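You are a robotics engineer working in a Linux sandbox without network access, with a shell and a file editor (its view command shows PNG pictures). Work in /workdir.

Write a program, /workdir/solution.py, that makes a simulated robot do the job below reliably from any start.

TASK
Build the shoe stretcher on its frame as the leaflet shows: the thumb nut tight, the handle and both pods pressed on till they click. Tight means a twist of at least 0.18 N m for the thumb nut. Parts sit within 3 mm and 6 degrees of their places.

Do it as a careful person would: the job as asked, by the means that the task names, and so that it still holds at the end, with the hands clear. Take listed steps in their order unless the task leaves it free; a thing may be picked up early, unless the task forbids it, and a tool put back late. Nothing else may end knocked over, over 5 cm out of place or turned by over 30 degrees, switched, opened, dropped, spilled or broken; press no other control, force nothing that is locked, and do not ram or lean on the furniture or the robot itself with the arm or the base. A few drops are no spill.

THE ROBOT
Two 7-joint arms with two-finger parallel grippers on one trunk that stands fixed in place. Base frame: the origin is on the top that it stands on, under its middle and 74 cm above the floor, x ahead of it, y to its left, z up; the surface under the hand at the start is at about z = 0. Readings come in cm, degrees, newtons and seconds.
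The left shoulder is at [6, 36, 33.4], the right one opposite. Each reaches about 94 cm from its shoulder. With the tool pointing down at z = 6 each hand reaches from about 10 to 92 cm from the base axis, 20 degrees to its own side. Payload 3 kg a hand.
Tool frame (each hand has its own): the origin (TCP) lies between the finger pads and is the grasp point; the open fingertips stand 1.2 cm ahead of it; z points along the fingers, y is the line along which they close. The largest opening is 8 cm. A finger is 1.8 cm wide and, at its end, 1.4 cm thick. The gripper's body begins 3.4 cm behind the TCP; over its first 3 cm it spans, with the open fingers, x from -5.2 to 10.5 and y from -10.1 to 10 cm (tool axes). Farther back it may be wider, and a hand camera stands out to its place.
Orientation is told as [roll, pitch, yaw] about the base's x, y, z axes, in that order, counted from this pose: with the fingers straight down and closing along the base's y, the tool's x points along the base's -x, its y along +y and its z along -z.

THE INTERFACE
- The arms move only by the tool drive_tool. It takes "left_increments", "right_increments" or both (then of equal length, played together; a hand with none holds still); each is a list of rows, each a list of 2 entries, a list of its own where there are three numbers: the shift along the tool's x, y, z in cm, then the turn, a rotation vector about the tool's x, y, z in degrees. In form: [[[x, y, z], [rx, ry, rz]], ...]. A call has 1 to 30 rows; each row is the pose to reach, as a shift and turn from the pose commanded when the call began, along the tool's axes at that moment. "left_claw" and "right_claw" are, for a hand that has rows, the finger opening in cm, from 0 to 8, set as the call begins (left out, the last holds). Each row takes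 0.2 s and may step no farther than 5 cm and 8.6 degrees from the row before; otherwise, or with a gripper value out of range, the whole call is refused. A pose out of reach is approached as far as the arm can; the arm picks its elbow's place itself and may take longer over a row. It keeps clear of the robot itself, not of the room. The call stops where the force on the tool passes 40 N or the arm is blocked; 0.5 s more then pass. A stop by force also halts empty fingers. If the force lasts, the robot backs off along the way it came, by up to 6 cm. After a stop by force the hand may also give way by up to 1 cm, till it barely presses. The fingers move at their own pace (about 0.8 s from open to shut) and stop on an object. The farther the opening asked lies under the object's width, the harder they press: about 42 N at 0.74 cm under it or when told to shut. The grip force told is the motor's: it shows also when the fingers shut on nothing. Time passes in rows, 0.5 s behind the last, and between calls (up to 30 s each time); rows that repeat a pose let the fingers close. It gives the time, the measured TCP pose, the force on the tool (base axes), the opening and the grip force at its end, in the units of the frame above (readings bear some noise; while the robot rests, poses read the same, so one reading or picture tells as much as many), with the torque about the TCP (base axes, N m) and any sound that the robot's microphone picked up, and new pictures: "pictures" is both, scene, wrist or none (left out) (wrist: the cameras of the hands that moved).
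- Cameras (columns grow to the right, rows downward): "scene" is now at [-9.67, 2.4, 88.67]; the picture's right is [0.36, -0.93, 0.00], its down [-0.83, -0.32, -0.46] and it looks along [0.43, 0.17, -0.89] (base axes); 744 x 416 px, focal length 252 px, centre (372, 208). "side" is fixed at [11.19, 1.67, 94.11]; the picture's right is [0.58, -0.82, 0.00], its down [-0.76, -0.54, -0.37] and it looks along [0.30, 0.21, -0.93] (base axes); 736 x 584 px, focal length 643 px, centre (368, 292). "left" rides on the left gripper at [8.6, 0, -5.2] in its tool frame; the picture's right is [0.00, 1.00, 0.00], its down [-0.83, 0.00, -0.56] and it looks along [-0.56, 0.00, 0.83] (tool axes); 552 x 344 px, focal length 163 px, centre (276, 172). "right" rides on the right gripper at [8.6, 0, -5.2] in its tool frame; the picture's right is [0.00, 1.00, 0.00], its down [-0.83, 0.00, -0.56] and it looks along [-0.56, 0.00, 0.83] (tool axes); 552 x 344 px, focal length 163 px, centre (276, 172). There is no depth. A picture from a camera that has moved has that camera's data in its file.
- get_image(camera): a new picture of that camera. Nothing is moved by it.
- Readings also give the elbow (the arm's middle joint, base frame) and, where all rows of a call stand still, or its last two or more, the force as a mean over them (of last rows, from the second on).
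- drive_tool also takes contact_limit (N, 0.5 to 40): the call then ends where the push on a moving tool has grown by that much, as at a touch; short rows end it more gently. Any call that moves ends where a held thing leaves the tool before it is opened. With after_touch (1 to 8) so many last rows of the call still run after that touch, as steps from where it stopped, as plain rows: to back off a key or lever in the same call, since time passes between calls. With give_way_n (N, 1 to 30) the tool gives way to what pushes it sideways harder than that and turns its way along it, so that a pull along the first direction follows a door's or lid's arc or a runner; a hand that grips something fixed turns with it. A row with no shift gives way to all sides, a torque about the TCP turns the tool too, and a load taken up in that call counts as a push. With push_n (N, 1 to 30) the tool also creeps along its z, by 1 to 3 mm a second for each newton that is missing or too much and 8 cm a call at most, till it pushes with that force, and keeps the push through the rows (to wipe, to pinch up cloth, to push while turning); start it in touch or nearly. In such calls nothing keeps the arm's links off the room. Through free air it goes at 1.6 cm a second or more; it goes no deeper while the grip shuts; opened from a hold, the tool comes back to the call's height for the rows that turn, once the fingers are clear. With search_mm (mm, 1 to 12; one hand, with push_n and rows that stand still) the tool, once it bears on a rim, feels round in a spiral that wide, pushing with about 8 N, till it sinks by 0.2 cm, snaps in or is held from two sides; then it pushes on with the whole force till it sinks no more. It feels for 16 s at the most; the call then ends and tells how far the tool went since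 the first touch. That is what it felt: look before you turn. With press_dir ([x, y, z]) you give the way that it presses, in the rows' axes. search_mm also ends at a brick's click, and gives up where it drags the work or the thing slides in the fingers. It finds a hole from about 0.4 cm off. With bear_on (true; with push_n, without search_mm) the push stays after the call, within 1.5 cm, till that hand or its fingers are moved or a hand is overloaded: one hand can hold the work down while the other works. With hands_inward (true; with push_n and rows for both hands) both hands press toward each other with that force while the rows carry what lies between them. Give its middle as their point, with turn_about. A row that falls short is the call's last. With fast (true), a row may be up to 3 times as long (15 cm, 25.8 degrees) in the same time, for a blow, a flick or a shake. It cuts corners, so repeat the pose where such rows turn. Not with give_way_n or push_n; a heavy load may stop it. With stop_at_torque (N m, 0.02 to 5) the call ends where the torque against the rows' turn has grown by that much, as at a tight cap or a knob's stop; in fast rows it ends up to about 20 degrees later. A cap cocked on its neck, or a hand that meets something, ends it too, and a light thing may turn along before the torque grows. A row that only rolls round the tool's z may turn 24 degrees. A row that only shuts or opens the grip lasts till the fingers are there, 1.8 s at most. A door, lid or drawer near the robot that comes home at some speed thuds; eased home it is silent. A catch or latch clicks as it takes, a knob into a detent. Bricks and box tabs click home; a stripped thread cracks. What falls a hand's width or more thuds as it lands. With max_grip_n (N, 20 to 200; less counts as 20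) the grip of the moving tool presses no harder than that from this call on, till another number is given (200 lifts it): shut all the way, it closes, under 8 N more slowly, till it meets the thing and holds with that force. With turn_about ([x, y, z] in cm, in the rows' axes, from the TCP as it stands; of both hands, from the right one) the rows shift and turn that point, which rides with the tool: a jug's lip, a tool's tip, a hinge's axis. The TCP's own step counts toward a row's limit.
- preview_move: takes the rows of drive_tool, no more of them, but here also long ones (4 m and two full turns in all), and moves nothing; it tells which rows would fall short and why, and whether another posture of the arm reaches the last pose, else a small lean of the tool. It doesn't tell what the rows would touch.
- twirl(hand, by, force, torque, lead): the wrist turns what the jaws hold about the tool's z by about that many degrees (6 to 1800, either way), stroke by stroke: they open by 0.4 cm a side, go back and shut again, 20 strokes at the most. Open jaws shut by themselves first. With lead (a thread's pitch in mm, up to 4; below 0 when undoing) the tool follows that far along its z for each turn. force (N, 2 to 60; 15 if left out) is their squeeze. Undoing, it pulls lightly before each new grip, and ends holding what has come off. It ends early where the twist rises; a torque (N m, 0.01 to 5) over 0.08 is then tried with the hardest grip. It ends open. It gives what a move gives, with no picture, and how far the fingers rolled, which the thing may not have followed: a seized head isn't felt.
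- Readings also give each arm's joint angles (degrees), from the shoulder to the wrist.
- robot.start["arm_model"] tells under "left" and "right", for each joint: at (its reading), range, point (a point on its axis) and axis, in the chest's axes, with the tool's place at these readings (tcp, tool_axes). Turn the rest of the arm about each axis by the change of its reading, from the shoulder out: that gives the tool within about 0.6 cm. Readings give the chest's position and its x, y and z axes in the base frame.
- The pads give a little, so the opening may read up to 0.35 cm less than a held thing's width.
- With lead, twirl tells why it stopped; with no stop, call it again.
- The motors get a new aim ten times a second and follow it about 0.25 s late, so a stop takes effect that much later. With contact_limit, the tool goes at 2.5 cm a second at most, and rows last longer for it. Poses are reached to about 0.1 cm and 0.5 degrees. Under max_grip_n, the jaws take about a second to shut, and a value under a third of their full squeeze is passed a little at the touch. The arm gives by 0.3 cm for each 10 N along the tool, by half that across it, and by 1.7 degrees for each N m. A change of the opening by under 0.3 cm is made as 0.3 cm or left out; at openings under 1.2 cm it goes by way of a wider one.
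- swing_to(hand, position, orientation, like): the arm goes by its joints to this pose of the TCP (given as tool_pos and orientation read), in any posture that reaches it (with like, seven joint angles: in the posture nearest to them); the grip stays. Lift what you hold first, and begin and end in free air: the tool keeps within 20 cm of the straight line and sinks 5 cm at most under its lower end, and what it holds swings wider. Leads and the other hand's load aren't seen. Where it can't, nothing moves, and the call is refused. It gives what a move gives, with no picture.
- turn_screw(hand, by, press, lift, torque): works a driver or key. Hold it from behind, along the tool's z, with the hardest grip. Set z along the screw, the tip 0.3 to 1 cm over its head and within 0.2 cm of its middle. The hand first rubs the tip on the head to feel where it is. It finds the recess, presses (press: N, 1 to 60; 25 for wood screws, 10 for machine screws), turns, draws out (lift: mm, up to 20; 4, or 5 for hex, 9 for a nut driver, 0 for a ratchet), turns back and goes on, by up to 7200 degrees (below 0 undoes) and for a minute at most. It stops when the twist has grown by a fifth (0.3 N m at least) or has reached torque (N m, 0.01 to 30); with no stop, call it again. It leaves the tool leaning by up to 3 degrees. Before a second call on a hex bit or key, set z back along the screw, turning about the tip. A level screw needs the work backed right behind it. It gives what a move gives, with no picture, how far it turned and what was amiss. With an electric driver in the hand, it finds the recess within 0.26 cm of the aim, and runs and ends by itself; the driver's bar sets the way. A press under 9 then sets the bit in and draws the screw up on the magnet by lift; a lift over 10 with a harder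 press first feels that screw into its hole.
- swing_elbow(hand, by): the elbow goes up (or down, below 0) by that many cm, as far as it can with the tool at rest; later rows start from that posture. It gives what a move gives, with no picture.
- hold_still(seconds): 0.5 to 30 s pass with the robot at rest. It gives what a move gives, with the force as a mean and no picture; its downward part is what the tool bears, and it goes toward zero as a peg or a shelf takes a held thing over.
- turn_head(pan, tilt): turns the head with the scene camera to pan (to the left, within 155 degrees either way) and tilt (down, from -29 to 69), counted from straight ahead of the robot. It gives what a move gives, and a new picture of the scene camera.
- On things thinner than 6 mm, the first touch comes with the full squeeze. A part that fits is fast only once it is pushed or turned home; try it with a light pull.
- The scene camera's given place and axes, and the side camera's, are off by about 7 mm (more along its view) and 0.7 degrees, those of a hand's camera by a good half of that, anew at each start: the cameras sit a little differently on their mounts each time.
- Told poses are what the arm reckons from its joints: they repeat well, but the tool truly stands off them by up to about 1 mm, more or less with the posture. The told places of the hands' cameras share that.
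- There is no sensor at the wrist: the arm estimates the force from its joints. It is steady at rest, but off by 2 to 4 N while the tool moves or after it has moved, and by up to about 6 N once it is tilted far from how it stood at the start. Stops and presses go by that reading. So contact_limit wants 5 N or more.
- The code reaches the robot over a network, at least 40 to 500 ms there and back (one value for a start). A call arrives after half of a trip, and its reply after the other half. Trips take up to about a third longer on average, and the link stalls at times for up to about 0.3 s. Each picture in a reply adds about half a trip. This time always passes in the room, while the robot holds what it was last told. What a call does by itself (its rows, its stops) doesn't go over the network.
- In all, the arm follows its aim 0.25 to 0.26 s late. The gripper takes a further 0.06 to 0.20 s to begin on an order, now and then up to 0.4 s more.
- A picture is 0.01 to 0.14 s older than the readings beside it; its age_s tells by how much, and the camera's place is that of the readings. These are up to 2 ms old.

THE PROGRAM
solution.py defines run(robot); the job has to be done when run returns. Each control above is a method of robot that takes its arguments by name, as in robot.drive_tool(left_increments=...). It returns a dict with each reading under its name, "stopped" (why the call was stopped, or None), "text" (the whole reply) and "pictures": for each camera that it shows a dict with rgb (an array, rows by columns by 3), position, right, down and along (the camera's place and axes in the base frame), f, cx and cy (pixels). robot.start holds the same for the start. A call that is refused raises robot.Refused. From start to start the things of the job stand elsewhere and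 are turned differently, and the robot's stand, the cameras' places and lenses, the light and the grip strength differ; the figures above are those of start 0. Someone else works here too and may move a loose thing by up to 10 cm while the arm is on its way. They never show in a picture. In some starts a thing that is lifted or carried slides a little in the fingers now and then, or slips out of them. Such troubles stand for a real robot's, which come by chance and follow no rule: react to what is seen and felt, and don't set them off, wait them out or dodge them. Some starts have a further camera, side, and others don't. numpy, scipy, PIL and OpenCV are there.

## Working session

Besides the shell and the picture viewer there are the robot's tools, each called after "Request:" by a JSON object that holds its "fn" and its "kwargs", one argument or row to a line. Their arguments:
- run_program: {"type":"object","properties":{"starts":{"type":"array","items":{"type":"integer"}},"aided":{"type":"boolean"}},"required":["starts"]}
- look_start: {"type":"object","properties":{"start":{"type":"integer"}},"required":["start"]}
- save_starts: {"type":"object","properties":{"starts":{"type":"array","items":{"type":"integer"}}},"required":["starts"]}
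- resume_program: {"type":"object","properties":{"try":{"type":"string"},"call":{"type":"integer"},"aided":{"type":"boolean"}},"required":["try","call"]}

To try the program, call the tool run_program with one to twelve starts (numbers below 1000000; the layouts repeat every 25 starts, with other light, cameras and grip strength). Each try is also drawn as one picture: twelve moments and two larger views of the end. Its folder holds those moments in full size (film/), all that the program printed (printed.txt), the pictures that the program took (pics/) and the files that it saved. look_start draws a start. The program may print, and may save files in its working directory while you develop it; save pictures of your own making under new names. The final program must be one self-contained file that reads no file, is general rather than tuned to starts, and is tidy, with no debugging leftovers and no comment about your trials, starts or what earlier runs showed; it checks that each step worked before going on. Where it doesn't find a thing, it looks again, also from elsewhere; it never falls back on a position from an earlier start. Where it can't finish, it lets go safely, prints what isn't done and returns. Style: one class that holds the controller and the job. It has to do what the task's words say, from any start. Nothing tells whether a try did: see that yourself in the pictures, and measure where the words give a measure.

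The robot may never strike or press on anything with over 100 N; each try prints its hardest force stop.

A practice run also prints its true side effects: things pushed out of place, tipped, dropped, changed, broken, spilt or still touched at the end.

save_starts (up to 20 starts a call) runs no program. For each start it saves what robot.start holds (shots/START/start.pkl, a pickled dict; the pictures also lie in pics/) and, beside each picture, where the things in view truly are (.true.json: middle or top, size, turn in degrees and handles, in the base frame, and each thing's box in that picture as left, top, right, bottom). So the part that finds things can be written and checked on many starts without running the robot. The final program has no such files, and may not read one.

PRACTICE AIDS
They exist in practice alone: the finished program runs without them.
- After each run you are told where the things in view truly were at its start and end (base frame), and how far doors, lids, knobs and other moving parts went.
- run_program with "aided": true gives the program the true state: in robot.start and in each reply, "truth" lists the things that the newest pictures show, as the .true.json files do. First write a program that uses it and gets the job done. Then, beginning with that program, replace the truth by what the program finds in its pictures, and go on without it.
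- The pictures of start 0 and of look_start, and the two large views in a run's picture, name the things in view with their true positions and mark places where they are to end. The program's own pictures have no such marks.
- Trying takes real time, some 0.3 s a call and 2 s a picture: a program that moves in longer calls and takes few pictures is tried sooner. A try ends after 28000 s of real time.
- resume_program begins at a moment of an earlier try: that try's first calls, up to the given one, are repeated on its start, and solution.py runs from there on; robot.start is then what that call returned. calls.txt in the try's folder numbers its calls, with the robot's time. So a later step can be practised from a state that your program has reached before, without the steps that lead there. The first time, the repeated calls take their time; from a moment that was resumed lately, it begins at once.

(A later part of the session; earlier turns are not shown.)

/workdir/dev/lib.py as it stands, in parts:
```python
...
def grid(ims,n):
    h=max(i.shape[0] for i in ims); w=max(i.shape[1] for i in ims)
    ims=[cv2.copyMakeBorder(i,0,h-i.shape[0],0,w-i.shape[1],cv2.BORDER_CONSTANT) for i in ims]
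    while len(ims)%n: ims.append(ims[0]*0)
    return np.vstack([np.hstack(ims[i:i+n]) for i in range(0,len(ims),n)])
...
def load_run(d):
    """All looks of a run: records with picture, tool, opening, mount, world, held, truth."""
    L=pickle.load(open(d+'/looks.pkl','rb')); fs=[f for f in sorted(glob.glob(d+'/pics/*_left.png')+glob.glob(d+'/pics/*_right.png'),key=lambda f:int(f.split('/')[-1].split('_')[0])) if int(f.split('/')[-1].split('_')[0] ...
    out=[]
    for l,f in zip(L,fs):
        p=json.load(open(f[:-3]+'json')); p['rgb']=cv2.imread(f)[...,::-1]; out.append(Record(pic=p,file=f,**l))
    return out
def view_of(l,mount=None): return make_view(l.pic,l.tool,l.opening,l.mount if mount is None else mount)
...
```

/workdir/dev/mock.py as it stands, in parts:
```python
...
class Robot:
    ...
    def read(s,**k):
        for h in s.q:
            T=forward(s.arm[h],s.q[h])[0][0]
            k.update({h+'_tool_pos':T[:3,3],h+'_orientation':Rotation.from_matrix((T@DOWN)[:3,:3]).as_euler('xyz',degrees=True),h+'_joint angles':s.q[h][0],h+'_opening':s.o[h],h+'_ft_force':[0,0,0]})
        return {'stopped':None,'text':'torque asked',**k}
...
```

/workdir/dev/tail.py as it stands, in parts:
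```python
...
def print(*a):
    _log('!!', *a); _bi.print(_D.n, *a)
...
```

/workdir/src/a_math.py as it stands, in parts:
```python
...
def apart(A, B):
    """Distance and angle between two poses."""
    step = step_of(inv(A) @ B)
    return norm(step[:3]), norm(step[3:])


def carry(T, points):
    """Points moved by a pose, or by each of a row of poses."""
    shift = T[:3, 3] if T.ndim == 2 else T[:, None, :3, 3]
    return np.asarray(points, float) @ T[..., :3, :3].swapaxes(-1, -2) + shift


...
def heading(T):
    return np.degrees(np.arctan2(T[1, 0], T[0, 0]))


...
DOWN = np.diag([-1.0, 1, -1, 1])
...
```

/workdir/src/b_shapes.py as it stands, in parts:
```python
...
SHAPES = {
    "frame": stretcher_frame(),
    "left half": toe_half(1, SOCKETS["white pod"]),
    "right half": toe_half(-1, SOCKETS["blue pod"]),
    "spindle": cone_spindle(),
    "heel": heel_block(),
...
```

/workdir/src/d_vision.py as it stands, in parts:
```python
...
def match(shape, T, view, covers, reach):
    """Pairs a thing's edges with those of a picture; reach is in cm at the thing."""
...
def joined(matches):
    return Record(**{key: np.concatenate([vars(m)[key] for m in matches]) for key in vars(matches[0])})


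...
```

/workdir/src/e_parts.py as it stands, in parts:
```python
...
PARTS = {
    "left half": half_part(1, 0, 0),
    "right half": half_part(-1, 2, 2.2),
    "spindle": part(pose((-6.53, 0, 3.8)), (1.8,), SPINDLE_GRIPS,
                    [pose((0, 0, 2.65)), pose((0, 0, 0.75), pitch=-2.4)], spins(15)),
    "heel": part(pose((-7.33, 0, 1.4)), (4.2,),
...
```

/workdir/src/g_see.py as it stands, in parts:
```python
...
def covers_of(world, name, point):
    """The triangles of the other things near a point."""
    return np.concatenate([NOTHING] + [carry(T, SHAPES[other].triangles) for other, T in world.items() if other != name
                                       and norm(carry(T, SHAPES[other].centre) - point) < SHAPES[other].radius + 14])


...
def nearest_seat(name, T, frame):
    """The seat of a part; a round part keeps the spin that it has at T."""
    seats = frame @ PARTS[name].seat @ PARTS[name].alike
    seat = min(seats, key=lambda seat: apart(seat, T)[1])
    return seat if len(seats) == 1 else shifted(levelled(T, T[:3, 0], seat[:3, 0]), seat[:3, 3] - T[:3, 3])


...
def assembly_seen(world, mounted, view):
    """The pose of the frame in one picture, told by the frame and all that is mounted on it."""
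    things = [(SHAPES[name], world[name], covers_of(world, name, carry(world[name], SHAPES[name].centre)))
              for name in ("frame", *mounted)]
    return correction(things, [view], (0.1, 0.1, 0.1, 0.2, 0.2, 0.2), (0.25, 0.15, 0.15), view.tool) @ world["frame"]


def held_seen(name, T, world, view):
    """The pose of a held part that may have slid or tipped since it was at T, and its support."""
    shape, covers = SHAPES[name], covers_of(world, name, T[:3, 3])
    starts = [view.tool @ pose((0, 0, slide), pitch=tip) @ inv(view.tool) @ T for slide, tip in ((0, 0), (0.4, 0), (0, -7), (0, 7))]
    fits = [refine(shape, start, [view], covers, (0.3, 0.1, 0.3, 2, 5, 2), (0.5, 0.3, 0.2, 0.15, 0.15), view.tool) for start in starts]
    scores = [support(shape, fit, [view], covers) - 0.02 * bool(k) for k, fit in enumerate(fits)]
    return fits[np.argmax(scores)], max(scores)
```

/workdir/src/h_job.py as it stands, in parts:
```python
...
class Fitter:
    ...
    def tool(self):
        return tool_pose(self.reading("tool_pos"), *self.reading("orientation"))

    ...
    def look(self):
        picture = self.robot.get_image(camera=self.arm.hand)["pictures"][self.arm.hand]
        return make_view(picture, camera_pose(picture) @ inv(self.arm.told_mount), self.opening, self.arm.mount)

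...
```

```bash
cd /workdir && cat > dev/lg.sh <<'E'
#!/bin/bash
# lg.sh run from to : log lines in a call range
awk -v a=$2 -v b=$3 '$1>=a && $1<=b' /workdir/runs/$1/log.txt | grep -v "get_i" | sed -e 's/ drive incr=/ /; s/stopped in row/r/; s/the commanded pose is now.*//; s/, /,/g; s/  */ /g' | cut -c1-${4:-215}
E
chmod +x dev/lg.sh; dev/lg.sh 024_start8 35 50 | tail -14;  echo; dev/lg.sh 024_start10 52 140
```

```text
 50 121 PLAN left half None 1.5s
 50 121 !! no way to take the left half
 50 121 PLAN left half None 1.5s
 50 121 !! no way to take the left half
 50 121 PLAN left half None 1.4s
 50 121 !! no way to take the left half
 50 121 PLAN left half None 1.2s
 50 121 !! no way to take the left half
 50 121 PLAN left half None 1.2s
 50 121 !! no way to take the left half
 50 121 PLAN left half None 1.2s
 50 121 !! no way to take the left half
 50 121 !! Not done: left half
 50 121 END cpu 35

 52 154 . L swing > [49.51,-14.47,24.97] [0.2,15.2,-80.0] F [-0.1,-1.6,2.2] o 3.23 q 24 39 37 79 -28 83 -15 
 53 156 . L 10 claw=5.2 > [49.52,-14.7,6.99] [0.2,14.8,-80.5] F [-0.7,-1.5,2.4] o 5.22 q 27 52 30 83 -34 66 -11 
 54 156 SEE left half 2.10 [ 48.99 -10.58 2.2 ] hd -80 up [-0. 0. 1.] 1 TRUE@54 [49.1,-10.6,2.2] -80.0 0
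 55 157 . L 1 > [49.41,-14.06,5.39] [-0.4,15.2,-80.7] F [-1.5,0.6,1.3] o 5.22 q 27 53 30 83 -34 65 -11 
 56 159 . L 8 cont=10 > [49.32,-13.42,2.53] [0.1,15.3,-80.5] F [-1.0,-0.9,2.9] o 5.22 q 28 55 28 84 -36 62 -10 
 57 160 . L 1 claw=0.0 > [49.39,-13.46,2.76] [0.5,15.2,-80.4] F [-0.1,-1.5,6.7] o 3.04 q 28 55 28 84 -36 63 -10 
 58 161 . L 1 > [49.32,-13.32,4.09] [0.2,15.3,-80.5] F [-0.8,-0.5,1.0] o 0.0 q 27 53 29 85 -35 63 -10 STOP r 1 (left hand): the held thing left the tool; 
 59 162 . L 1 > [49.29,-13.3,5.1] [0.1,15.3,-80.5] F [-1.7,-0.6,-0.3] o 0.0 q 27 52 29 86 -34 64 -10 
 60 166 . L 13 > [45.21,-10.86,17.08] [-0.1,-0.3,-0.1] F [-0.5,-1.7,0.0] o 0.0 q 26 24 25 113 -14 45 59 
 62 169 . L 13 > [47.06,-8.83,16.97] [0.0,0.0,-90.1] F [-0.5,-2.1,2.1] o 0.0 q 9 28 40 113 -24 47 -26 
 63 169 SEE left half 2.27 [50. -9.75 2.21] hd -78 up [-0. 0. 1.] 2 TRUE@63 [50.1,-9.7,2.2] -78.0 0
 63 169 !! the left half slipped out of the fingers
 63 169 PLAN left half left stage c11.4 take [48.86 -6.31 3.1 ] 0,-15,-78 put [43.24 -7.52 3.09] 0,-15,-80 w3.0 n16 1.5s
 64 173 . L 5 claw=5.0 > [48.56,-5.2,7.47] [-0.2,-14.9,-78.0] F [-1.2,-0.6,0.3] o 4.96 q 7 35 32 124 -27 15 -19 
 65 173 SEE left half 1.97 [49.91 -9.72 2.21] hd -78 up [-0. 0. 1.] 1 TRUE@65 [50.1,-9.7,2.2] -78.0 0
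 66 174 . L 1 > [48.62,-5.44,5.91] [-0.2,-14.8,-77.5] F [0.0,-0.1,0.7] o 4.96 q 9 37 29 123 -28 14 -17 
 67 176 . L 8 cont=10 > [48.83,-6.27,3.15] [0.2,-14.7,-78.2] F [-1.0,0.7,2.0] o 4.96 q 13 41 25 120 -30 12 -16 
 68 177 . L 1 claw=0.0 > [48.81,-6.32,3.26] [0.5,-14.8,-78.2] F [-2.2,0.8,3.6] o 2.94 q 14 40 25 120 -30 12 -16 
 69 178 . L 1 > [48.77,-6.26,4.74] [0.4,-14.7,-78.1] F [-1.0,-1.0,-1.0] o 2.92 q 12 38 27 121 -29 13 -16 
 70 180 . L 3 > [43.28,-7.57,5.07] [-0.2,-15.2,-79.8] F [-1.9,-0.8,-0.7] o 2.92 q 16 35 27 127 -30 10 -12 
 71 180 MEAS left half s0.62 slid [-0.02 0.13 0.02 1.84 4.41 3.73] lag 0.80 togo [-5.08 14.54 -0.53] [ 1.02 -4.27 6.12] c [ 44.03 -11.08 3.91] TRUE@71 [44.1,-11.3,4.1] -85.0 2 0.1s
 72 180 . L 1 > [43.12,-7.53,4.21] [1.0,-19.3,-76.5] F [0.3,0.2,-1.1] o 2.92 q 21 35 20 129 -32 0 -7 
 73 182 . L 3 cont=8 > [43.15,-7.63,3.27] [0.5,-19.3,-75.8] F [0.5,-0.2,1.2] o 2.92 q 22 37 19 128 -32 0 -6 STOP r 3 (left hand): the force on the tool changed by as much as was asked; the c 
 74 183 . L 1 claw=4.1 > [43.15,-7.54,3.27] [0.5,-19.3,-75.8] F [1.4,-0.7,1.2] o 4.12 q 22 37 19 128 -32 0 -6 
 75 184 . L 4 > [42.68,-6.05,7.51] [0.6,-19.3,-75.9] F [0.6,-1.3,-0.6] o 4.12 q 14 30 27 133 -30 3 -9 
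 75 184 PLAN left half left mount c0.1 take [ 44.6 -13.78 2.35] 0,0,-80 put [38.55 0.58 3.75] 0,0,-90 w3.2 n20 0.2s
 76 186 . L 4 claw=5.2 > [44.61,-13.78,6.87] [0.0,-0.2,-80.1] F [-0.4,1.5,1.1] o 5.22 q 25 40 27 107 -28 38 -10 
 77 186 SEE left half 2.23 [ 44.09 -11.32 2.2 ] hd -82 up [-0. 0. 1.] 1 TRUE@77 [44.2,-11.3,2.2] -82.0 0
 78 187 . L 1 > [44.34,-14.2,5.32] [0.0,0.3,-81.6] F [0.1,-1.5,1.6] o 5.22 q 27 42 26 106 -29 38 -10 
 79 189 . L 8 cont=10 > [44.34,-14.09,2.3] [-0.1,0.3,-82.1] F [-0.6,0.1,1.2] o 5.22 q 28 45 24 105 -30 36 -10 
 80 191 . L 1 claw=0.0 > [44.35,-14.11,2.35] [0.0,0.2,-82.1] F [-3.1,0.2,1.4] o 3.29 q 28 45 24 105 -30 36 -10 
 81 192 . L 1 > [44.28,-14.09,4.17] [-0.1,0.2,-82.1] F [-1.1,0.2,-1.8] o 3.29 q 27 43 25 106 -29 37 -10 
 82 194 . L 7 > [38.54,0.6,9.12] [0.2,0.4,-90.2] F [-1.3,0.3,3.4] o 3.27 q 10 19 33 139 -25 26 -24 
 83 194 MEAS left half s0.80 slid [ 0.05 0.04 -0.01 1.89 1.46 -1.93] lag 5.72 togo [-0.04 -0.07 -5.38] [-1.71 -1.88 1.83] c [38.5 3.44 9.05] TRUE@83 [38.6,3.4,9.0] -88.0 2 0.2s
 84 195 . L 1 > [38.53,0.49,8.97] [2.1,-1.6,-92.0] F [-1.7,-0.5,0.9] o 3.27 q 10 18 32 141 -27 22 -24 
 85 195 MEAS left half s0.80 slid [ 0.01 0.05 0.03 2.25 3.87 -2.17] lag 5.54 togo [-0.04 0.08 -5.18] [-0.22 -2.25 0.27] c [38.58 3.31 8.87] TRUE@85 [38.7,3.3,8.8] -90.0 2 0.2s
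 86 196 . L 1 > [38.53,0.53,9.21] [2.3,-4.0,-92.1] F [-0.7,-1.2,0.1] o 3.27 q 9 18 33 142 -26 19 -25 
 87 196 MEAS left half s0.77 slid [ 0.01 0.06 0.03 2.35 3.87 -2.24] lag 5.37 togo [-0.04 0.04 -5.42] [-0.12 0.15 0.34] c [38.58 3.34 8.98] TRUE@87 [38.7,3.3,9.0] -90.0 1 0.2s
 88 197 . L 1 > [38.39,0.65,9.02] [2.3,-4.0,-92.6] F [0.0,-1.1,0.1] o 3.25 q 9 18 33 142 -26 19 -26 
 89 197 MEAS left half s0.78 slid [ 0.01 0.05 0.03 2.29 3.86 -2.2 ] lag 5.19 togo [ 0.1 -0.08 -5.23] [-0.09 0.18 -0.2 ] c [38.49 3.42 8.8 ] TRUE@89 [38.6,3.4,8.8] -90.0 1 0.2s
 90 198 . L 1 > [38.57,0.56,9.06] [2.3,-4.0,-92.6] F [-2.3,-0.3,-1.7] o 3.25 q 9 18 33 142 -26 19 -26 
 91 199 . L 1 > [38.52,0.54,9.09] [2.6,-3.4,-92.1] F [0.6,0.0,-1.4] o 3.25 q 10 18 32 142 -27 19 -25 
 92 200 . L 3 cont=8 > [38.46,0.61,8.15] [2.3,-4.1,-92.6] F [-0.2,-2.7,1.2] o 3.25 q 10 20 31 142 -28 18 -24 
 93 200 MEAS left half s0.79 slid [ 0.01 0.05 0.04 2.31 3.9 -2.22] lag 4.33 togo [ 0. -0.03 -4.34] [-0.11 0.25 -0.19] c [38.5 3.4 7.94] TRUE@93 [38.7,3.4,7.9] -90.0 1 0.3s
 94 202 . L 6 cont=8 > [38.48,0.6,5.86] [2.1,-3.5,-92.4] F [2.3,1.6,2.1] o 3.25 q 14 23 27 140 -33 16 -21 
 95 202 MEAS left half s0.77 slid [ 0.01 0.05 0.04 2.16 3.86 -2.13] lag 2.05 togo [-0.01 -0.01 -2.03] [-0.17 -0.31 -0.11] c [38.55 3.39 5.66] TRUE@95 [38.7,3.4,5.7] -90.0 1 0.2s
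 96 203 . L 1 > [38.47,0.6,5.85] [2.1,-3.6,-92.4] F [2.3,1.4,2.0] o 3.25 q 14 23 27 140 -33 16 -21 
 97 205 . L 6 cont=8 > [38.54,0.56,3.83] [2.1,-3.6,-92.2] F [-0.1,-0.3,1.1] o 3.25 q 17 26 22 139 -36 14 -18 STOP r 6 (left hand): the force on the tool changed by as much as was asked; the c 
 98 205 MEAS left half s0.82 slid [ 0.03 0.06 0.03 2.74 3.91 -2.22] lag 0.09 togo [-0.15 -0.04 -0.07] [-0.65 -0.27 0.2 ] c [38.59 3.36 3.62] TRUE@98 [38.7,3.3,3.6] -90.0 1 0.2s
 99 206 . L 1 claw=4.0 > [38.54,0.57,3.83] [2.1,-3.6,-92.2] F [-0.1,-0.5,1.1] o 3.96 q 17 26 22 139 -36 14 -18 
100 208 . L 4 > [38.35,0.83,8.33] [2.1,-3.6,-92.2] F [0.2,-0.2,-0.1] o 3.96 q 10 19 32 142 -28 18 -24 
101 208 CHECK left half [0.83 0.83 0.46 0.25 0.24 0.21 0.14 0.14 0.2 0.17 0.21] [-0.13 -0.01 0.17 -0.76 1.19 0.09] TRUE@101 [38.8,3.3,3.6] -90.0 0
101 208 PLAN right half left mount c0.4 take [24.2 -4.23 2.32] 0,0,-122 put [34.21 0.59 5.95] 0,0,-90 w3.2 n17 0.3s
102 211 . L 7 claw=5.2 > [24.19,-4.23,6.78] [0.2,0.1,-122.2] F [-1.0,0.7,1.6] o 5.26 q 21 20 38 145 -36 21 -30 
103 211 SEE right half 2.21 [25.27 -1.6 2.2 ] hd -123 up [-0.01 0. 1. ] 1 TRUE@103 [25.4,-1.6,2.2] -123.0 0
104 212 . L 1 > [23.86,-4.05,5.22] [0.2,0.5,-123.0] F [-0.5,0.5,0.3] o 5.26 q 24 22 34 145 -41 20 -27 
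105 214 . L 8 cont=10 > [23.85,-4.01,2.31] [0.2,0.4,-123.0] F [-1.1,0.2,1.2] o 5.26 q 29 27 27 143 -47 17 -21 
106 215 . L 1 claw=0.0 > [23.84,-4.03,2.33] [0.2,0.4,-123.0] F [-0.9,-0.1,1.2] o 3.29 q 29 27 28 143 -47 17 -22 
107 216 . L 1 > [23.84,-4.01,4.64] [0.2,0.4,-123.0] F [-0.5,0.3,-1.3] o 3.29 q 25 23 33 144 -42 19 -26 
108 217 . L 6 > [34.23,0.48,9.1] [0.2,-0.1,-90.5] F [-1.2,-0.5,1.0] o 3.27 q 12 15 35 145 -23 23 -21 
109 217 MEAS right half s0.57 slid [ 0.2 0.01 -0.05 -3.34 3.31 1.71] lag 6.02 togo [-0.03 -0.1 -5.39] [ 3.52 -3.23 -2.1 ] c [34.06 3.47 9.14] TRUE@109 [34.3,3.3,9.0] -93.0 2 0.2s
110 218 . L 1 > [34.22,0.43,9.01] [-3.5,-3.1,-88.3] F [0.3,0.3,-0.7] o 3.27 q 6 17 39 145 -16 22 -27 
111 218 MEAS right half s0.68 slid [ 0.07 0.03 0.03 -1.44 3.27 2.3 ] lag 5.30 togo [-0.07 0.08 -5.24] [-2.02 -0.19 -0.54] c [34.02 3.26 8.83] TRUE@111 [34.2,3.2,8.8] -91.0 3 0.2s
112 220 . L 1 > [34.06,0.52,9.07] [-1.6,-3.2,-87.5] F [-0.3,-1.9,-1.3] o 3.27 q 9 15 38 146 -18 20 -24 
113 220 MEAS right half s0.57 slid [ 0.13 0.06 -0. 0.98 3.82 1.15] lag 5.46 togo [ 0.06 -0.06 -5.33] [-2.46 -0.65 1.47] c [33.77 3.44 8.96] TRUE@113 [34.0,3.3,8.9] -90.0 1 0.3s
114 221 . L 1 > [34.18,0.48,9.0] [0.8,-3.9,-89.0] F [-0.3,-1.4,0.9] o 3.27 q 11 15 35 147 -23 17 -21 
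115 221 MEAS right half s0.58 slid [0.13 0.06 0. 1. 3.78 1.17] lag 5.21 togo [-0.03 -0.02 -5.24] [-0.17 0.1 -0.03] c [33.98 3.38 8.81] TRUE@115 [34.2,3.3,8.7] -91.0 2 0.2s
116 222 . L 1 > [34.19,0.45,9.05] [0.7,-3.9,-89.0] F [0.0,-1.1,-0.2] o 3.27 q 11 15 35 147 -22 17 -21 
117 222 . L 1 > [34.19,0.46,9.02] [1.2,-3.9,-89.0] F [-0.6,0.1,0.5] o 3.27 q 11 15 34 147 -23 17 -21 
118 224 . L 3 cont=8 > [34.07,0.49,8.14] [1.2,-3.8,-89.0] F [-0.9,0.8,2.8] o 3.27 q 13 16 32 147 -26 16 -18 
119 224 MEAS right half s0.52 slid [ 0.11 0.17 -0.03 1.9 4.71 0.58] lag 4.56 togo [-0.04 -0.01 -4.42] [-0.65 -0.95 0.58] c [33.93 3.35 8.05] TRUE@119 [34.0,3.3,8.0] -91.0 2 0.2s
120 226 . L 6 cont=8 > [34.14,0.48,5.94] [1.2,-3.8,-89.0] F [0.1,0.5,0.8] o 3.27 q 18 20 26 146 -31 13 -14 
121 226 MEAS right half s0.50 slid [ 0.05 0.19 -0.02 2.1 5.01 0.43] lag 2.40 togo [-0.14 -0.05 -2.19] [-0.83 -1.2 0.79] c [34.03 3.29 5.87] TRUE@121 [34.1,3.3,5.8] -91.0 3 0.2s
122 227 . L 1 > [34.04,0.47,6.01] [0.8,-3.8,-89.7] F [0.4,0.6,1.3] o 3.27 q 17 20 27 146 -31 14 -16 
123 228 . L 1 claw=4.0 > [34.03,0.47,6.01] [0.8,-3.7,-89.7] F [0.8,-0.9,1.2] o 3.98 q 17 20 27 146 -31 14 -16 
124 229 . L 4 > [34.0,0.74,10.45] [0.8,-3.8,-89.7] F [-0.4,-1.0,0.1] o 3.98 q 7 12 39 148 -18 19 -25 
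125 229 CHECK right half [0.52 0.62 0.73 0.79 0.52 0.47 0.39 0.33 0.23 0.26 0.27] [-0.01 -0.32 1.47 -1.56 -1.19 -1.77] TRUE@125 [34.0,3.4,5.1] -92.0 3
125 229 PLAN spindle left stage c7.9 take [19.17 16.4 3.88] 0,30,-109 put [20.48 -8.38 2.17] 0,28,-80 w1.5 n22 5.9s
126 238 . L 8 claw=2.9 > [18.46,14.22,7.84] [0.0,30.1,-108.7] F [-1.6,-0.4,1.2] o 2.86 q 19 0 49 165 -27 42 -14 
127 238 SEE spindle 1.99 [20.44 20.45 2.65] hd -108 up [0. 0. 1.] 1 TRUE@127 [20.5,20.4,2.6] 72.0 90
128 238 . L 1 > [18.64,14.98,6.46] [-0.1,30.0,-108.2] F [-1.1,-0.8,2.1] o 2.86 q 17 3 47 165 -35 40 -9 
129 241 . L 8 cont=10 > [19.1,16.4,3.88] [-0.1,30.0,-108.2] F [-1.7,0.7,1.6] o 2.86 q 18 11 41 165 -49 39 0 
130 242 . L 1 claw=0.0 > [19.08,16.4,3.89] [0.1,29.7,-108.2] F [-1.9,-0.3,3.0] o 1.47 q 18 11 41 165 -50 39 0 
131 243 . L 1 > [19.06,16.46,5.34] [0.1,29.7,-108.1] F [-1.1,-0.6,0.2] o 1.47 q 16 5 44 167 -42 38 -5 
132 245 . L 10 > [20.41,-8.38,4.14] [0.2,27.7,-80.3] F [-1.6,0.1,-0.1] o 1.47 q 33 39 39 120 -31 62 15 
133 245 MEAS spindle s0.77 slid [-0.09 0.03 -0.01 -0.22 0.45 -0.08] lag -0.88 togo [15.98 20.4 0.97] [-4.92 1.8 8.4 ] c [19.64 -4.29 2.67] TRUE@133 [19.8,-4.3,2.8] 62.0 92 0.2s
134 246 . L 1 > [20.45,-8.35,3.23] [-0.3,27.1,-80.0] F [-1.1,-0.1,1.3] o 1.47 q 33 40 39 120 -32 60 15 
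135 248 . L 3 cont=8 > [20.46,-8.3,2.18] [-0.3,27.1,-80.0] F [-0.8,-1.5,-0.2] o 1.47 q 34 41 38 119 -32 59 16 
136 249 . L 1 claw=2.7 > [20.47,-8.29,2.18] [-0.3,27.1,-80.0] F [-1.0,-1.4,0.6] o 2.67 q 34 41 38 119 -32 59 16 
137 250 . L 4 > [20.82,-10.25,6.2] [-0.3,27.1,-80.0] F [-0.4,-1.5,0.9] o 2.67 q 33 38 40 117 -29 65 13 
137 250 PLAN spindle left mount c0.1 take [19.84 -4.77 1.39] 0,-2,-80 put [36.4 15.67 4.42] 0,0,-90 w0.7 n21 0.4s
138 252 . L 5 claw=2.5 > [19.76,-4.68,5.91] [0.0,-2.3,-80.1] F [-0.5,-0.2,0.6] o 2.67 q 23 21 38 147 -46 17 24 
139 252 SEE spindle 1.89 [19.72 -4.17 0.75] hd -80 up [ 0.04 -0. 1. ] 1 TRUE@139 [19.9,-4.2,0.7] 25.0 92
140 253 . L 1 > [19.8,-4.53,4.36] [0.0,-2.2,-79.6] F [-1.2,-1.2,0.6] o 2.67 q 27 24 34 146 -50 16 28 
```

```bash
cd /workdir && dev/lg.sh 024_start12 36 100 200 | grep -v "^ *[0-9]* [0-9]* \. L 1 >" | tail -48
```

```text
 36 98 . R 1 > [36.47,6.82,15.96] [0.2,0.0,169.8] F [1.9,-1.2,-0.1] o 8.0 q 14 15 39 131 -15 37 -104 
 37 103 . R 20 > [38.12,-46.63,34.95] [0.2,0.0,15.5] F [-0.3,-1.0,1.5] o 8.0 q -32 -40 12 152 8 67 -41 
 38 105 . R 3 > [37.92,-51.99,35.99] [-0.1,-0.1,-0.1] F [0.9,-1.0,0.9] o 8.0 q -39 -36 11 148 7 67 -33 
 39 109 . L 20 claw=5.2 > [38.18,15.76,16.95] [0.2,-0.2,-61.0] F [0.2,-0.7,-0.2] o 5.2 q -15 -17 52 158 24 34 -46 
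 40 112 . L 10 claw=5.2 > [43.64,-8.63,6.86] [-0.3,-0.2,-88.5] F [1.2,-0.9,0.8] o 5.2 q 8 40 41 116 -42 38 -11 
 41 112 SEE left half 0.19 [43.49 -5.91 2.21] hd -91 up [ 0. -0. 1.] 1 TRUE@41 [49.5,-10.5,2.2] -98.0 0
 43 116 . L 13 > [39.75,-5.91,17.01] [0.0,-0.3,-0.1] F [1.0,-1.5,-0.8] o 5.2 q 12 15 38 129 -15 39 62 
 45 120 . L 13 > [41.89,-3.83,17.0] [-0.2,0.2,-90.0] F [0.9,-1.1,1.0] o 5.2 q -6 20 54 128 -25 42 -24 
 46 120 SEE left half 2.11 [ 49.49 -10.35 2.22] hd -98 up [-0. -0. 1.] 2 TRUE@46 [49.5,-10.5,2.2] -98.0 0
 46 120 !! the left half was not where it had been seen
 46 120 PLAN left half left mount c0.1 take [ 48.98 -13.11 2.35] 0,0,-98 put [38.69 0.7 3.74] 0,0,-90 w3.2 n22 0.3s
 47 122 . L 7 claw=5.2 > [48.93,-13.16,6.79] [-0.4,0.1,-97.5] F [0.2,-0.7,-0.2] o 5.2 q 14 48 38 100 -40 46 -25 
 48 122 SEE left half 2.03 [ 49.5 -10.38 2.21] hd -98 up [-0. 0. 1.] 1 TRUE@48 [49.5,-10.5,2.2] -98.0 0
 50 126 . L 8 cont=10 > [48.96,-13.12,2.36] [0.5,-0.1,-97.6] F [0.5,-0.3,0.8] o 5.2 q 16 52 35 99 -43 42 -23 
 51 128 . L 1 claw=0.0 > [48.96,-13.14,2.41] [0.3,-0.2,-97.7] F [1.4,-0.8,1.0] o 3.28 q 16 52 35 99 -42 42 -23 
 53 131 . L 8 > [38.69,0.77,9.08] [-0.2,0.1,-90.4] F [2.5,0.6,1.5] o 3.28 q -3 23 46 138 -36 29 -17 
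 54 131 MEAS left half s0.67 slid [-0.02 0.12 0.05 1.17 1.95 -1.48] lag 5.67 togo [-0.12 -0.04 -5.28] [-1.38 -1.96 1.07] c [38.75 3.68 8.99] TRUE@54 [38.7,3.5,9.0] -89.0 2 0.2s
 56 132 MEAS left half s0.68 slid [-0.07 0.12 0.08 0.86 1.96 -1.64] lag 5.24 togo [-0.01 0.07 -5.24] [ 0.54 -0.06 0.64] c [38.65 3.58 8.83] TRUE@56 [38.6,3.4,8.8] -89.0 1 0.2s
 59 135 . L 3 cont=8 > [38.55,0.71,8.3] [1.0,-1.9,-91.7] F [1.9,-1.6,1.0] o 3.28 q -2 24 44 139 -39 25 -16 
 60 135 MEAS left half s0.56 slid [-0.01 0.11 0.06 1.13 4.22 -1.5 ] lag 4.92 togo [ 0. 0.05 -4.49] [-0.2 -2.19 -0.25] c [38.66 3.65 8.23] TRUE@60 [38.6,3.4,8.2] -90.0 3 0.3s
 62 136 MEAS left half s0.68 slid [-0.06 0.13 0.1 1.36 4.68 -1.65] lag 5.70 togo [ 0.02 -0.03 -5.24] [-0.52 -2.54 0.11] c [38.64 3.68 8.97] TRUE@62 [38.6,3.5,8.9] -90.0 3 0.2s
 64 137 MEAS left half s0.70 slid [-0.12 0.13 0.13 0.79 4.67 -1.68] lag 5.42 togo [ 0.06 0.14 -5.35] [ 0.33 -0.25 -0.15] c [38.61 3.53 8.99] TRUE@64 [38.6,3.4,9.0] -90.0 0 0.2s
 66 138 MEAS left half s0.71 slid [-0.12 0.13 0.13 0.84 4.63 -1.71] lag 5.36 togo [-0.04 -0. -5.28] [ 0.2 -0.32 0.11] c [38.75 3.65 8.91] TRUE@66 [38.7,3.5,8.9] -90.0 0 0.2s
 69 141 . L 3 cont=8 > [38.55,0.84,8.24] [1.2,-4.4,-91.8] F [1.9,-2.3,1.4] o 3.28 q -3 24 43 141 -39 21 -17 
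 70 141 MEAS left half s0.73 slid [-0.18 0.12 0.19 0.33 7.62 -1.73] lag 4.82 togo [-0.02 0.15 -4.3 ] [ 0.77 -3.08 -0.14] c [38.67 3.56 8.05] TRUE@70 [38.7,3.4,8.1] -90.0 3 0.3s
 72 142 MEAS left half s0.71 slid [-0.18 0.11 0.2 0.16 7.69 -1.64] lag 5.70 togo [ 0.04 0.13 -5.14] [ 0.85 -3.15 -0.03] c [38.65 3.59 8.92] TRUE@72 [38.6,3.5,9.0] -90.0 3 0.2s
 74 143 MEAS left half s0.73 slid [-0.18 0.12 0.19 0.35 7.59 -1.74] lag 5.46 togo [-0.11 -0.01 -5.41] [-0.53 -0.27 0.12] c [38.76 3.7 9.02] TRUE@74 [38.7,3.6,9.0] -90.0 1 0.2s
 76 144 MEAS left half s0.72 slid [-0.18 0.12 0.19 0.42 7.58 -1.75] lag 5.23 togo [ 0.01 -0.07 -5.24] [-0.02 0.23 0.04] c [38.65 3.72 8.84] TRUE@76 [38.6,3.6,8.9] -90.0 1 0.2s
 79 147 . L 3 cont=8 > [38.56,0.77,8.23] [0.5,-7.2,-91.8] F [0.9,-0.2,0.0] o 3.28 q -5 24 44 142 -38 18 -19 
 80 147 MEAS left half s0.58 slid [-0.19 0.04 0.29 -1.95 11.42 -0.02] lag 4.94 togo [ 0.05 0.17 -4.23] [ 2.17 -4.16 -1.97] c [38.67 3.48 8.03] TRUE@80 [38.7,3.3,8.0] -90.0 3 0.2s
 82 148 MEAS left half s0.57 slid [-0.17 -0. 0.35 -1.65 11.99 0.33] lag 5.84 togo [ 0.11 0.18 -4.98] [ 1.76 -4.61 -2.18] c [38.64 3.47 8.88] TRUE@82 [38.7,3.3,8.9] -90.0 3 0.2s
 84 149 MEAS left half s0.64 slid [-0.24 -0.06 0.16 -2.1 10.31 0.49] lag 5.73 togo [ 0.03 0.02 -5.62] [ 0.7 1.89 -0.02] c [38.59 3.6 9.16] TRUE@84 [38.7,3.4,9.1] -88.0 3 0.2s
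 86 150 MEAS left half s0.60 slid [-0.27 -0.1 0.16 -1.31 12.63 0.98] lag 5.69 togo [ 0.04 -0. -5.26] [-0.89 -2.33 -0.23] c [38.6 3.65 9. ] TRUE@86 [38.7,3.5,8.9] -88.0 5 0.2s
 88 151 MEAS left half s0.60 slid [-0.28 -0.11 0.21 -1.75 13.79 0.99] lag 5.60 togo [ 0.07 0.07 -5.4 ] [ 0.48 -1.2 -0.15] c [38.59 3.56 9.04] TRUE@88 [38.7,3.4,9.0] -88.0 3 0.2s
 91 154 . L 3 cont=8 > [38.76,1.14,8.24] [-1.8,-13.5,-89.0] F [2.1,-0.5,0.1] o 3.26 q -11 27 48 144 -35 13 -22 
 92 154 MEAS left half s0.53 slid [-0.33 -0.07 0.55 -2.89 22.16 0.2 ] lag 5.55 togo [-0.01 0.08 -4.1 ] [ 1.34 -8.54 0.5 ] c [38.65 3.59 8.09] TRUE@92 [38.8,3.5,8.1] -88.0 7 0.2s
 95 158 . L 7 > [49.21,-12.63,4.79] [-2.7,-22.2,-96.8] F [0.3,-0.8,-0.9] o 3.24 q 1 54 44 109 -35 23 -36 
 96 158 MEAS left half s0.56 slid [-0.18 -0.1 0.39 -2.23 14.8 1.41] lag 1.31 togo [-10.41 13.61 -0.73] [-2.95 7.13 -8.47] c [ 49.45 -10.1 3.98] TRUE@96 [49.5,-10.3,4.0] -96.0 10 0.1s
 98 160 . L 3 cont=8 > [49.18,-12.93,2.76] [-2.1,-14.4,-95.6] F [1.3,-0.7,0.6] o 3.24 q 8 53 38 105 -36 27 -30 
 99 161 . L 1 claw=4.4 > [49.09,-12.95,2.7] [-2.3,-14.4,-95.6] F [0.4,-1.2,0.4] o 4.44 q 8 53 38 105 -36 27 -30 
100 162 . L 4 > [49.41,-11.8,7.01] [-2.2,-14.4,-95.7] F [0.4,-0.9,-0.9] o 4.44 q 3 48 43 108 -35 30 -31 
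100 162 !! the left half would not go on
100 162 PLAN left half left mount c0.1 take [ 48.99 -13.14 2.35] 0,0,-98 put [38.69 0.7 3.74] 0,0,-90 w3.2 n22 0.4s
```

```bash
cd /workdir && cat > dev/v_look.py <<'E'
"""v_look.py run n1,n2,.. [scale]: pictures of looks with the believed world drawn in."""
exec(open('/workdir/dev/lib.py').read())
def draw(l,k=3,world=None,box=None):
    v=view_of(l); world=world or l.world
    im=cv2.resize(np.clip(v.image[...,::-1]*max(1,115/v.image[:280].mean()),0,255).astype(np.uint8),None,fx=k,fy=k,interpolation=cv2.INTER_CUBIC)
    for n,T in world.items():
        if norm(T[:3,3]-v.camera[:3,3])>30: continue
        m=match(SHAPES[n],T,v,covers_of(world,n,carry(T,SHAPES[n].centre)),.3)
        for p,w,o in zip(m.pixels,m.sure,m.offset): cv2.circle(im,tuple(np.round(((p+.5)*k-.5)*8).astype(int)),8,(0,255,0) if w>.4 and abs(o)<1 else (255,0,255),-1,cv2.LINE_AA,3)
    x0,y0,x1,y1=box or (150,40,400,290)
    return np.ascontiguousarray(im[y0*k:y1*k,x0*k:x1*k])
if __name__=='__main__':
    L=load_run('/workdir/runs/'+sys.argv[1]); ns=eval('[%s]'%sys.argv[2]); k=int(sys.argv[3]) if len(sys.argv)>3 else 3
    box=eval(sys.argv[4]) if len(sys.argv)>4 else None
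    ims=[]
    for n in ns:
        i=[i for i,l in enumerate(L) if l.n==n][0]; l=L[i]; w=dict(l.world)
        if l.held:
            T,_=held_seen(l.held['name'],l.tool@l.held['pose'],w,view_of(l)); w[l.held['name']]=T
        ims.append(draw(l,k,w,box))
    cv2.imwrite('/workdir/pics/look.png',grid(ims,min(len(ims),2 if k>2 else 3)))
E
export OMP_NUM_THREADS=1; python dev/v_look.py 024_start12 56,60 3
```

```text
Traceback (most recent call last):
  File "/workdir/dev/v_look.py", line 19, in <module>
    T,_=held_seen(l.held['name'],l.tool@l.held['pose'],w,view_of(l)); w[l.held['name']]=T
                                                         ~~~~~~~^^^
  File "<string>", line 47, in view_of
  File "/workdir/src/d_vision.py", line 76, in make_view
    solids = [carry(tool, rings) for rings in fingers(opening)]
                                              ~~~~~~~^^^^^^^^^
  File "/workdir/src/d_vision.py", line 42, in fingers
    return [np.array([box(-x, x, side * (opening / 2 + inner), side * (opening / 2 + outer), z, z)[0]
                      ~~~^^^^^^^^^^^^^^^^^^^^^^^^^^^^^^^^^^^^^^^^^^^^^^^^^^^^^^^^^^^^^^^^^^^^^^^^^
TypeError: 'NoneType' object is not callable
```

View /workdir/pics/look.png

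```text
The path /workdir/pics/look.png does not exist. Please provide a valid path.
```

```bash
cd /workdir && sed -i 's/box=None/win=None/; s/x0,y0,x1,y1=box or/x0,y0,x1,y1=win or/; s/    box=eval/    win=eval/; s/draw(l,k,w,box)/draw(l,k,w,win)/' dev/v_look.py && export OMP_NUM_THREADS=1; python dev/v_look.py 024_start12 56,60 3
```

```text
(no output)
```

View /workdir/pics/look.png

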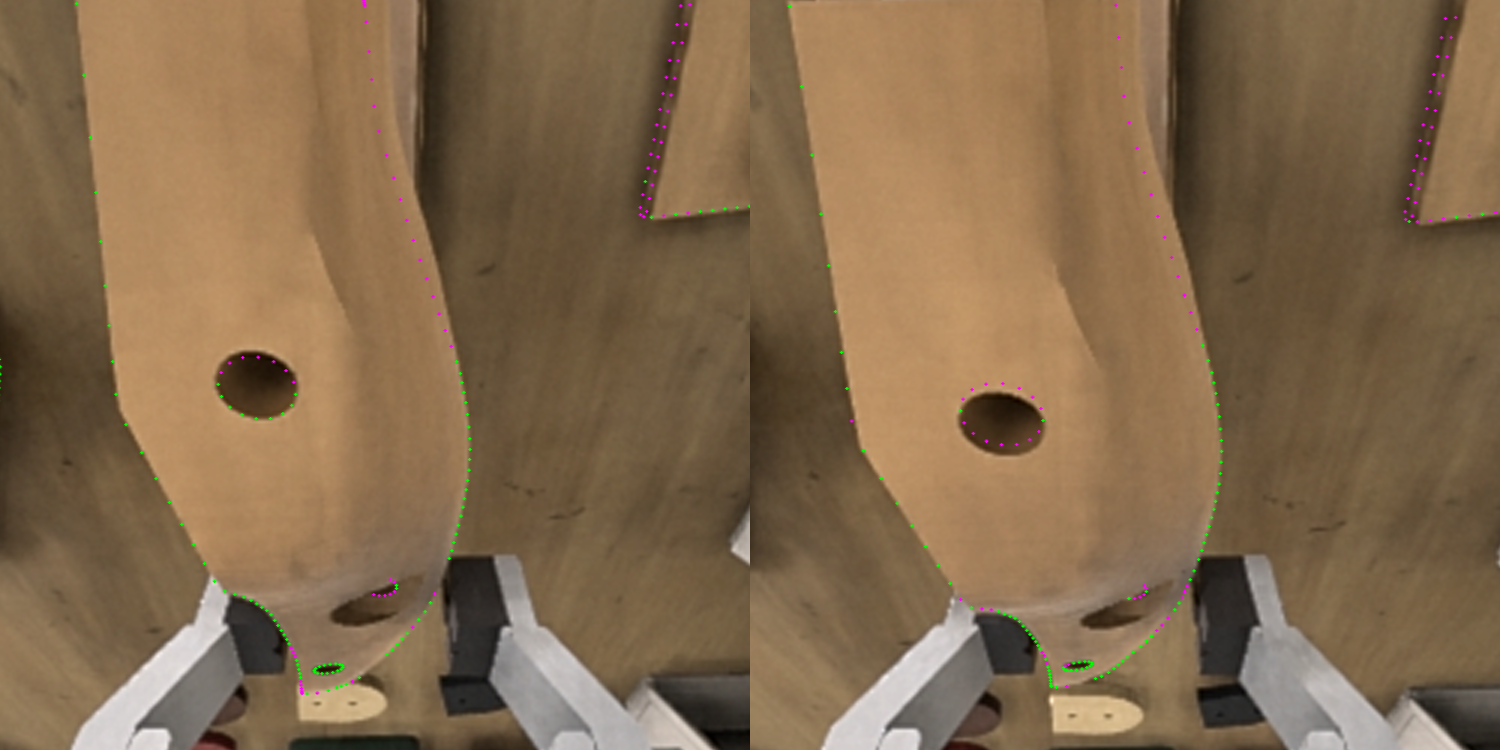

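```bash
cd /workdir && cat > dev/t_asm.py <<'E'
exec(open('/workdir/dev/lib.py').read())
for d in sys.argv[1:]:
    L=load_run('/workdir/runs/'+d); last=None
    fr=[l for l in L if l.n>36][0].world['frame']; print(d,'frame',fr[:3,3],heading(fr))
    for l in L:
        if l.n<36 or 'frame' not in l.world: continue
        w=dict(l.world); n=l.held and l.held['name']
        v=view_of(l)
        if n: w[n]=held_seen(n,l.tool@l.held['pose'],w,v)[0]
        if norm(l.tool[:2,3]-w['frame'][:2,3])>17 or l.tool[2,3]>13: continue
        key=(n,tuple(np.round(l.tool[:3,3]/3)))
        if key==last: continue
        last=key
        mounted=[m for m in PARTS if m in w and m!=n and apart(w[m],nearest_seat(m,w[m],w['frame']))[0]<.01]
        out=[]
        for ms in ([],mounted):
            F=assembly_seen(w,ms,v); p=carry(inv(w['frame']),l.tool[:3,3]); 
            m=joined([match(SHAPES[k],F@inv(w['frame'])@w[k],v,covers_of(w,k,carry(w[k],SHAPES[k].centre)),.3) for k in ['frame']+ms])
            good=(m.length*m.sure*np.exp(-m.offset**2/2)).sum()
            out.append('%s amt %3.0f sup %.2f'%(carry(F,p)-l.tool[:3,3],good,good/(m.length.sum()+1)))
        print(l.n,l.hand[0],(n or '-')[:6],l.tool[:3,3].round(0),'yaw %4.0f'%heading(l.tool@DOWN),*out)
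E
python dev/t_asm.py 024_start12 024_start10 024_start2 2>&1 | cut -c1-170 | awk 'NR<=14 || (NR>14 && NR%2==0)' | head -70
```

```text
024_start12 frame [36.52  9.86 -0.  ] -89.96777361036021
54 l left h [39.  1.  9.] yaw  -90 [0.   0.01 0.01] amt  25 sup 0.74 [0.   0.01 0.01] amt  25 sup 0.74
182 l left h [39.  1.  6.] yaw  -92 [-0.02  0.08  0.01] amt  14 sup 0.92 [-0.02  0.08  0.01] amt  14 sup 0.92
188 l - [39.  2. 10.] yaw  -90 [-0.02  0.08 -0.02] amt  74 sup 0.68 [-0.02  0.08 -0.02] amt  74 sup 0.68
196 l right  [34.  1.  9.] yaw  -90 [-0.03 -0.01 -0.  ] amt   7 sup 0.73 [-0.03 -0.01 -0.01] amt  12 sup 0.37
214 l right  [34.  1.  7.] yaw  -87 [-0.05 -0.   -0.02] amt   2 sup 0.30 [-0.05 -0.03 -0.02] amt   4 sup 0.12
218 l - [34.  1. 11.] yaw  -87 [-0.04  0.05  0.01] amt  19 sup 0.49 [-0.03  0.05  0.01] amt  34 sup 0.23
024_start10 frame [36.39  9.74 -0.  ] -90.10951561867168
83 l left h [38.  1.  9.] yaw  -90 [0. 0. 0.] amt   0 sup 0.00 [0. 0. 0.] amt   0 sup 0.00
95 l left h [38.  1.  6.] yaw  -92 [-0.03  0.01  0.04] amt  20 sup 0.81 [-0.03  0.01  0.04] amt  20 sup 0.81
98 l left h [38.  1.  4.] yaw  -92 [-0.1  -0.04 -0.02] amt  53 sup 0.71 [-0.1  -0.04 -0.02] amt  53 sup 0.71
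101 l - [38.  1.  8.] yaw  -92 [-0.08 -0.04  0.02] amt  79 sup 0.74 [-0.08 -0.04  0.02] amt  79 sup 0.74
109 l right  [34.  0.  9.] yaw  -91 [ 0.  0. -0.] amt   0 sup 0.00 [ 0.  0. -0.] amt   0 sup 0.00
121 l right  [34.  0.  6.] yaw  -89 [-0.02 -0.1   0.03] amt   8 sup 0.86 [-0.01 -0.1   0.02] amt  27 sup 0.66
145 l spindl [36. 16.  6.] yaw  -90 [-0.06 -0.09  0.04] amt 106 sup 0.73 [-0.06 -0.09  0.04] amt 106 sup 0.73
156 l - [36. 16.  9.] yaw  -90 [-0.09 -0.06  0.05] amt 155 sup 0.80 [-0.09 -0.06  0.04] amt 201 sup 0.78
172 l heel [36. 16.  5.] yaw  -91 [-0.14 -0.07  0.06] amt  74 sup 0.82 [-0.12 -0.06  0.06] amt  96 sup 0.73
177 l - [49. 21.  7.] yaw   -2 [-0.02  0.    0.  ] amt  11 sup 0.41 [-0.05 -0.06  0.02] amt  33 sup 0.44
214 l yoke [49. 21.  5.] yaw   -2 [ 0.01 -0.   -0.  ] amt   5 sup 0.82 [-0.01  0.06 -0.05] amt   9 sup 0.32
226 l yoke [36.  7.  8.] yaw   -0 [-0.03 -0.09  0.02] amt  82 sup 0.68 [-0.02 -0.06  0.02] amt 281 sup 0.57
267 l - [49. 21.  7.] yaw   -3 [ 0.01 -0.   -0.  ] amt   7 sup 0.42 [ 0.01 -0.05  0.03] amt  23 sup 0.36
306 l yoke [49. 21.  4.] yaw   -2 [-0.01  0.    0.  ] amt   4 sup 0.49 [-0.05 -0.07  0.02] amt  11 sup 0.38
318 l yoke [36.  7.  8.] yaw   -0 [-0.03 -0.06  0.02] amt  74 sup 0.62 [-0.02 -0.06  0.03] amt 267 sup 0.55
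357 l - [49. 21.  7.] yaw   -3 [-0.02  0.01  0.  ] amt  10 sup 0.36 [-0.01 -0.06  0.05] amt  27 sup 0.33
394 l yoke [49. 20.  5.] yaw   -3 [ 0.01 -0.   -0.  ] amt   3 sup 0.35 [ 0.    0.02 -0.02] amt   8 sup 0.28
406 l yoke [36.  7.  8.] yaw   -0 [-0.04 -0.07  0.03] amt  82 sup 0.68 [-0.03 -0.04  0.04] amt 282 sup 0.58
443 l - [49. 20.  7.] yaw   -3 [0.   0.01 0.  ] amt   8 sup 0.31 [-0.04 -0.07  0.01] amt  33 sup 0.42
480 l yoke [49. 20.  5.] yaw   -2 [0. 0. 0.] amt   0 sup 0.00 [-0.07 -0.03  0.03] amt   8 sup 0.49
501 l - [36.  6. 13.] yaw -140 [-0.    0.05 -0.04] amt 121 sup 0.81 [-0.06  0.07 -0.03] amt 362 sup 0.75
517 l wheel [36. 25.  4.] yaw  -90 [-0.05 -0.   -0.  ] amt  10 sup 0.72 [-0.05  0.    0.01] amt  19 sup 0.70
522 l - [36. 22.  9.] yaw  -90 [-0.03  0.01 -0.  ] amt  11 sup 0.78 [-0.13  0.02 -0.03] amt 112 sup 0.72
554 l white  [39.  2.  7.] yaw  -58 [-0.04 -0.04 -0.03] amt  29 sup 0.79 [-0.06 -0.04 -0.05] amt 182 sup 0.57
615 l - [39.  2.  9.] yaw  -90 [-0.04 -0.02  0.03] amt  44 sup 0.64 [-0.08 -0.07 -0.04] amt 183 sup 0.50
639 l blue p [33.  1.  7.] yaw -107 [ 0.01 -0.01 -0.01] amt  16 sup 0.49 [-0.03 -0.   -0.02] amt 166 sup 0.58
653 l blue p [33.  1.  7.] yaw -108 [-0.02 -0.   -0.  ] amt  16 sup 0.49 [-0.03 -0.02  0.  ] amt 162 sup 0.57
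665 l blue p [33.  1.  7.] yaw -108 [ 0.03 -0.02 -0.  ] amt  14 sup 0.52 [-0.   -0.01  0.  ] amt 151 sup 0.58
677 l blue p [33.  1.  7.] yaw -106 [ 0.01 -0.02  0.  ] amt  15 sup 0.48 [0.01 0.   0.02] amt 156 sup 0.56
729 l blue p [34.  1.  7.] yaw -105 [ 0.06 -0.02  0.01] amt  14 sup 0.47 [ 0.05 -0.03  0.01] amt 151 sup 0.55
741 l blue p [33.  1.  7.] yaw -104 [ 0.01 -0.    0.  ] amt  11 sup 0.41 [ 0.04 -0.04  0.02] amt 144 sup 0.57
753 l blue p [34.  1.  7.] yaw -107 [ 0.01 -0.    0.  ] amt  14 sup 0.47 [ 0.02 -0.03 -0.  ] amt 155 sup 0.57
804 l blue p [34.  1.  7.] yaw -108 [ 0.05 -0.03 -0.  ] amt  14 sup 0.45 [ 0.04 -0.07  0.01] amt 158 sup 0.56
818 l blue p [33.  0.  7.] yaw -120 [ 0.02 -0.    0.  ] amt  12 sup 0.48 [ 0.03 -0.01  0.01] amt 147 sup 0.61
830 l blue p [33.  0.  7.] yaw -113 [0.01 0.01 0.01] amt  13 sup 0.48 [ 0.02 -0.02  0.02] amt 153 sup 0.57
842 l blue p [33.  0.  7.] yaw -163 [ 0.02 -0.    0.01] amt   9 sup 0.40 [ 0.04 -0.02  0.02] amt 143 sup 0.60
46 l left h [39.  1.  9.] yaw  -90 [ 0. -0. -0.] amt   0 sup 0.00 [ 0. -0. -0.] amt   0 sup 0.00
55 l left h [39.  1.  4.] yaw  -91 [-0.02  0.08  0.01] amt  43 sup 0.70 [-0.02  0.08  0.01] amt  43 sup 0.70
66 l right  [34.  1.  9.] yaw  -90 [ 0. -0.  0.] amt   0 sup 0.00 [-0.02 -0.01 -0.01] amt   9 sup 0.53
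78 l - [34.  1. 10.] yaw  -89 [0.01 0.07 0.03] amt  34 sup 0.62 [ 0.01  0.09 -0.02] amt 125 sup 0.75
```

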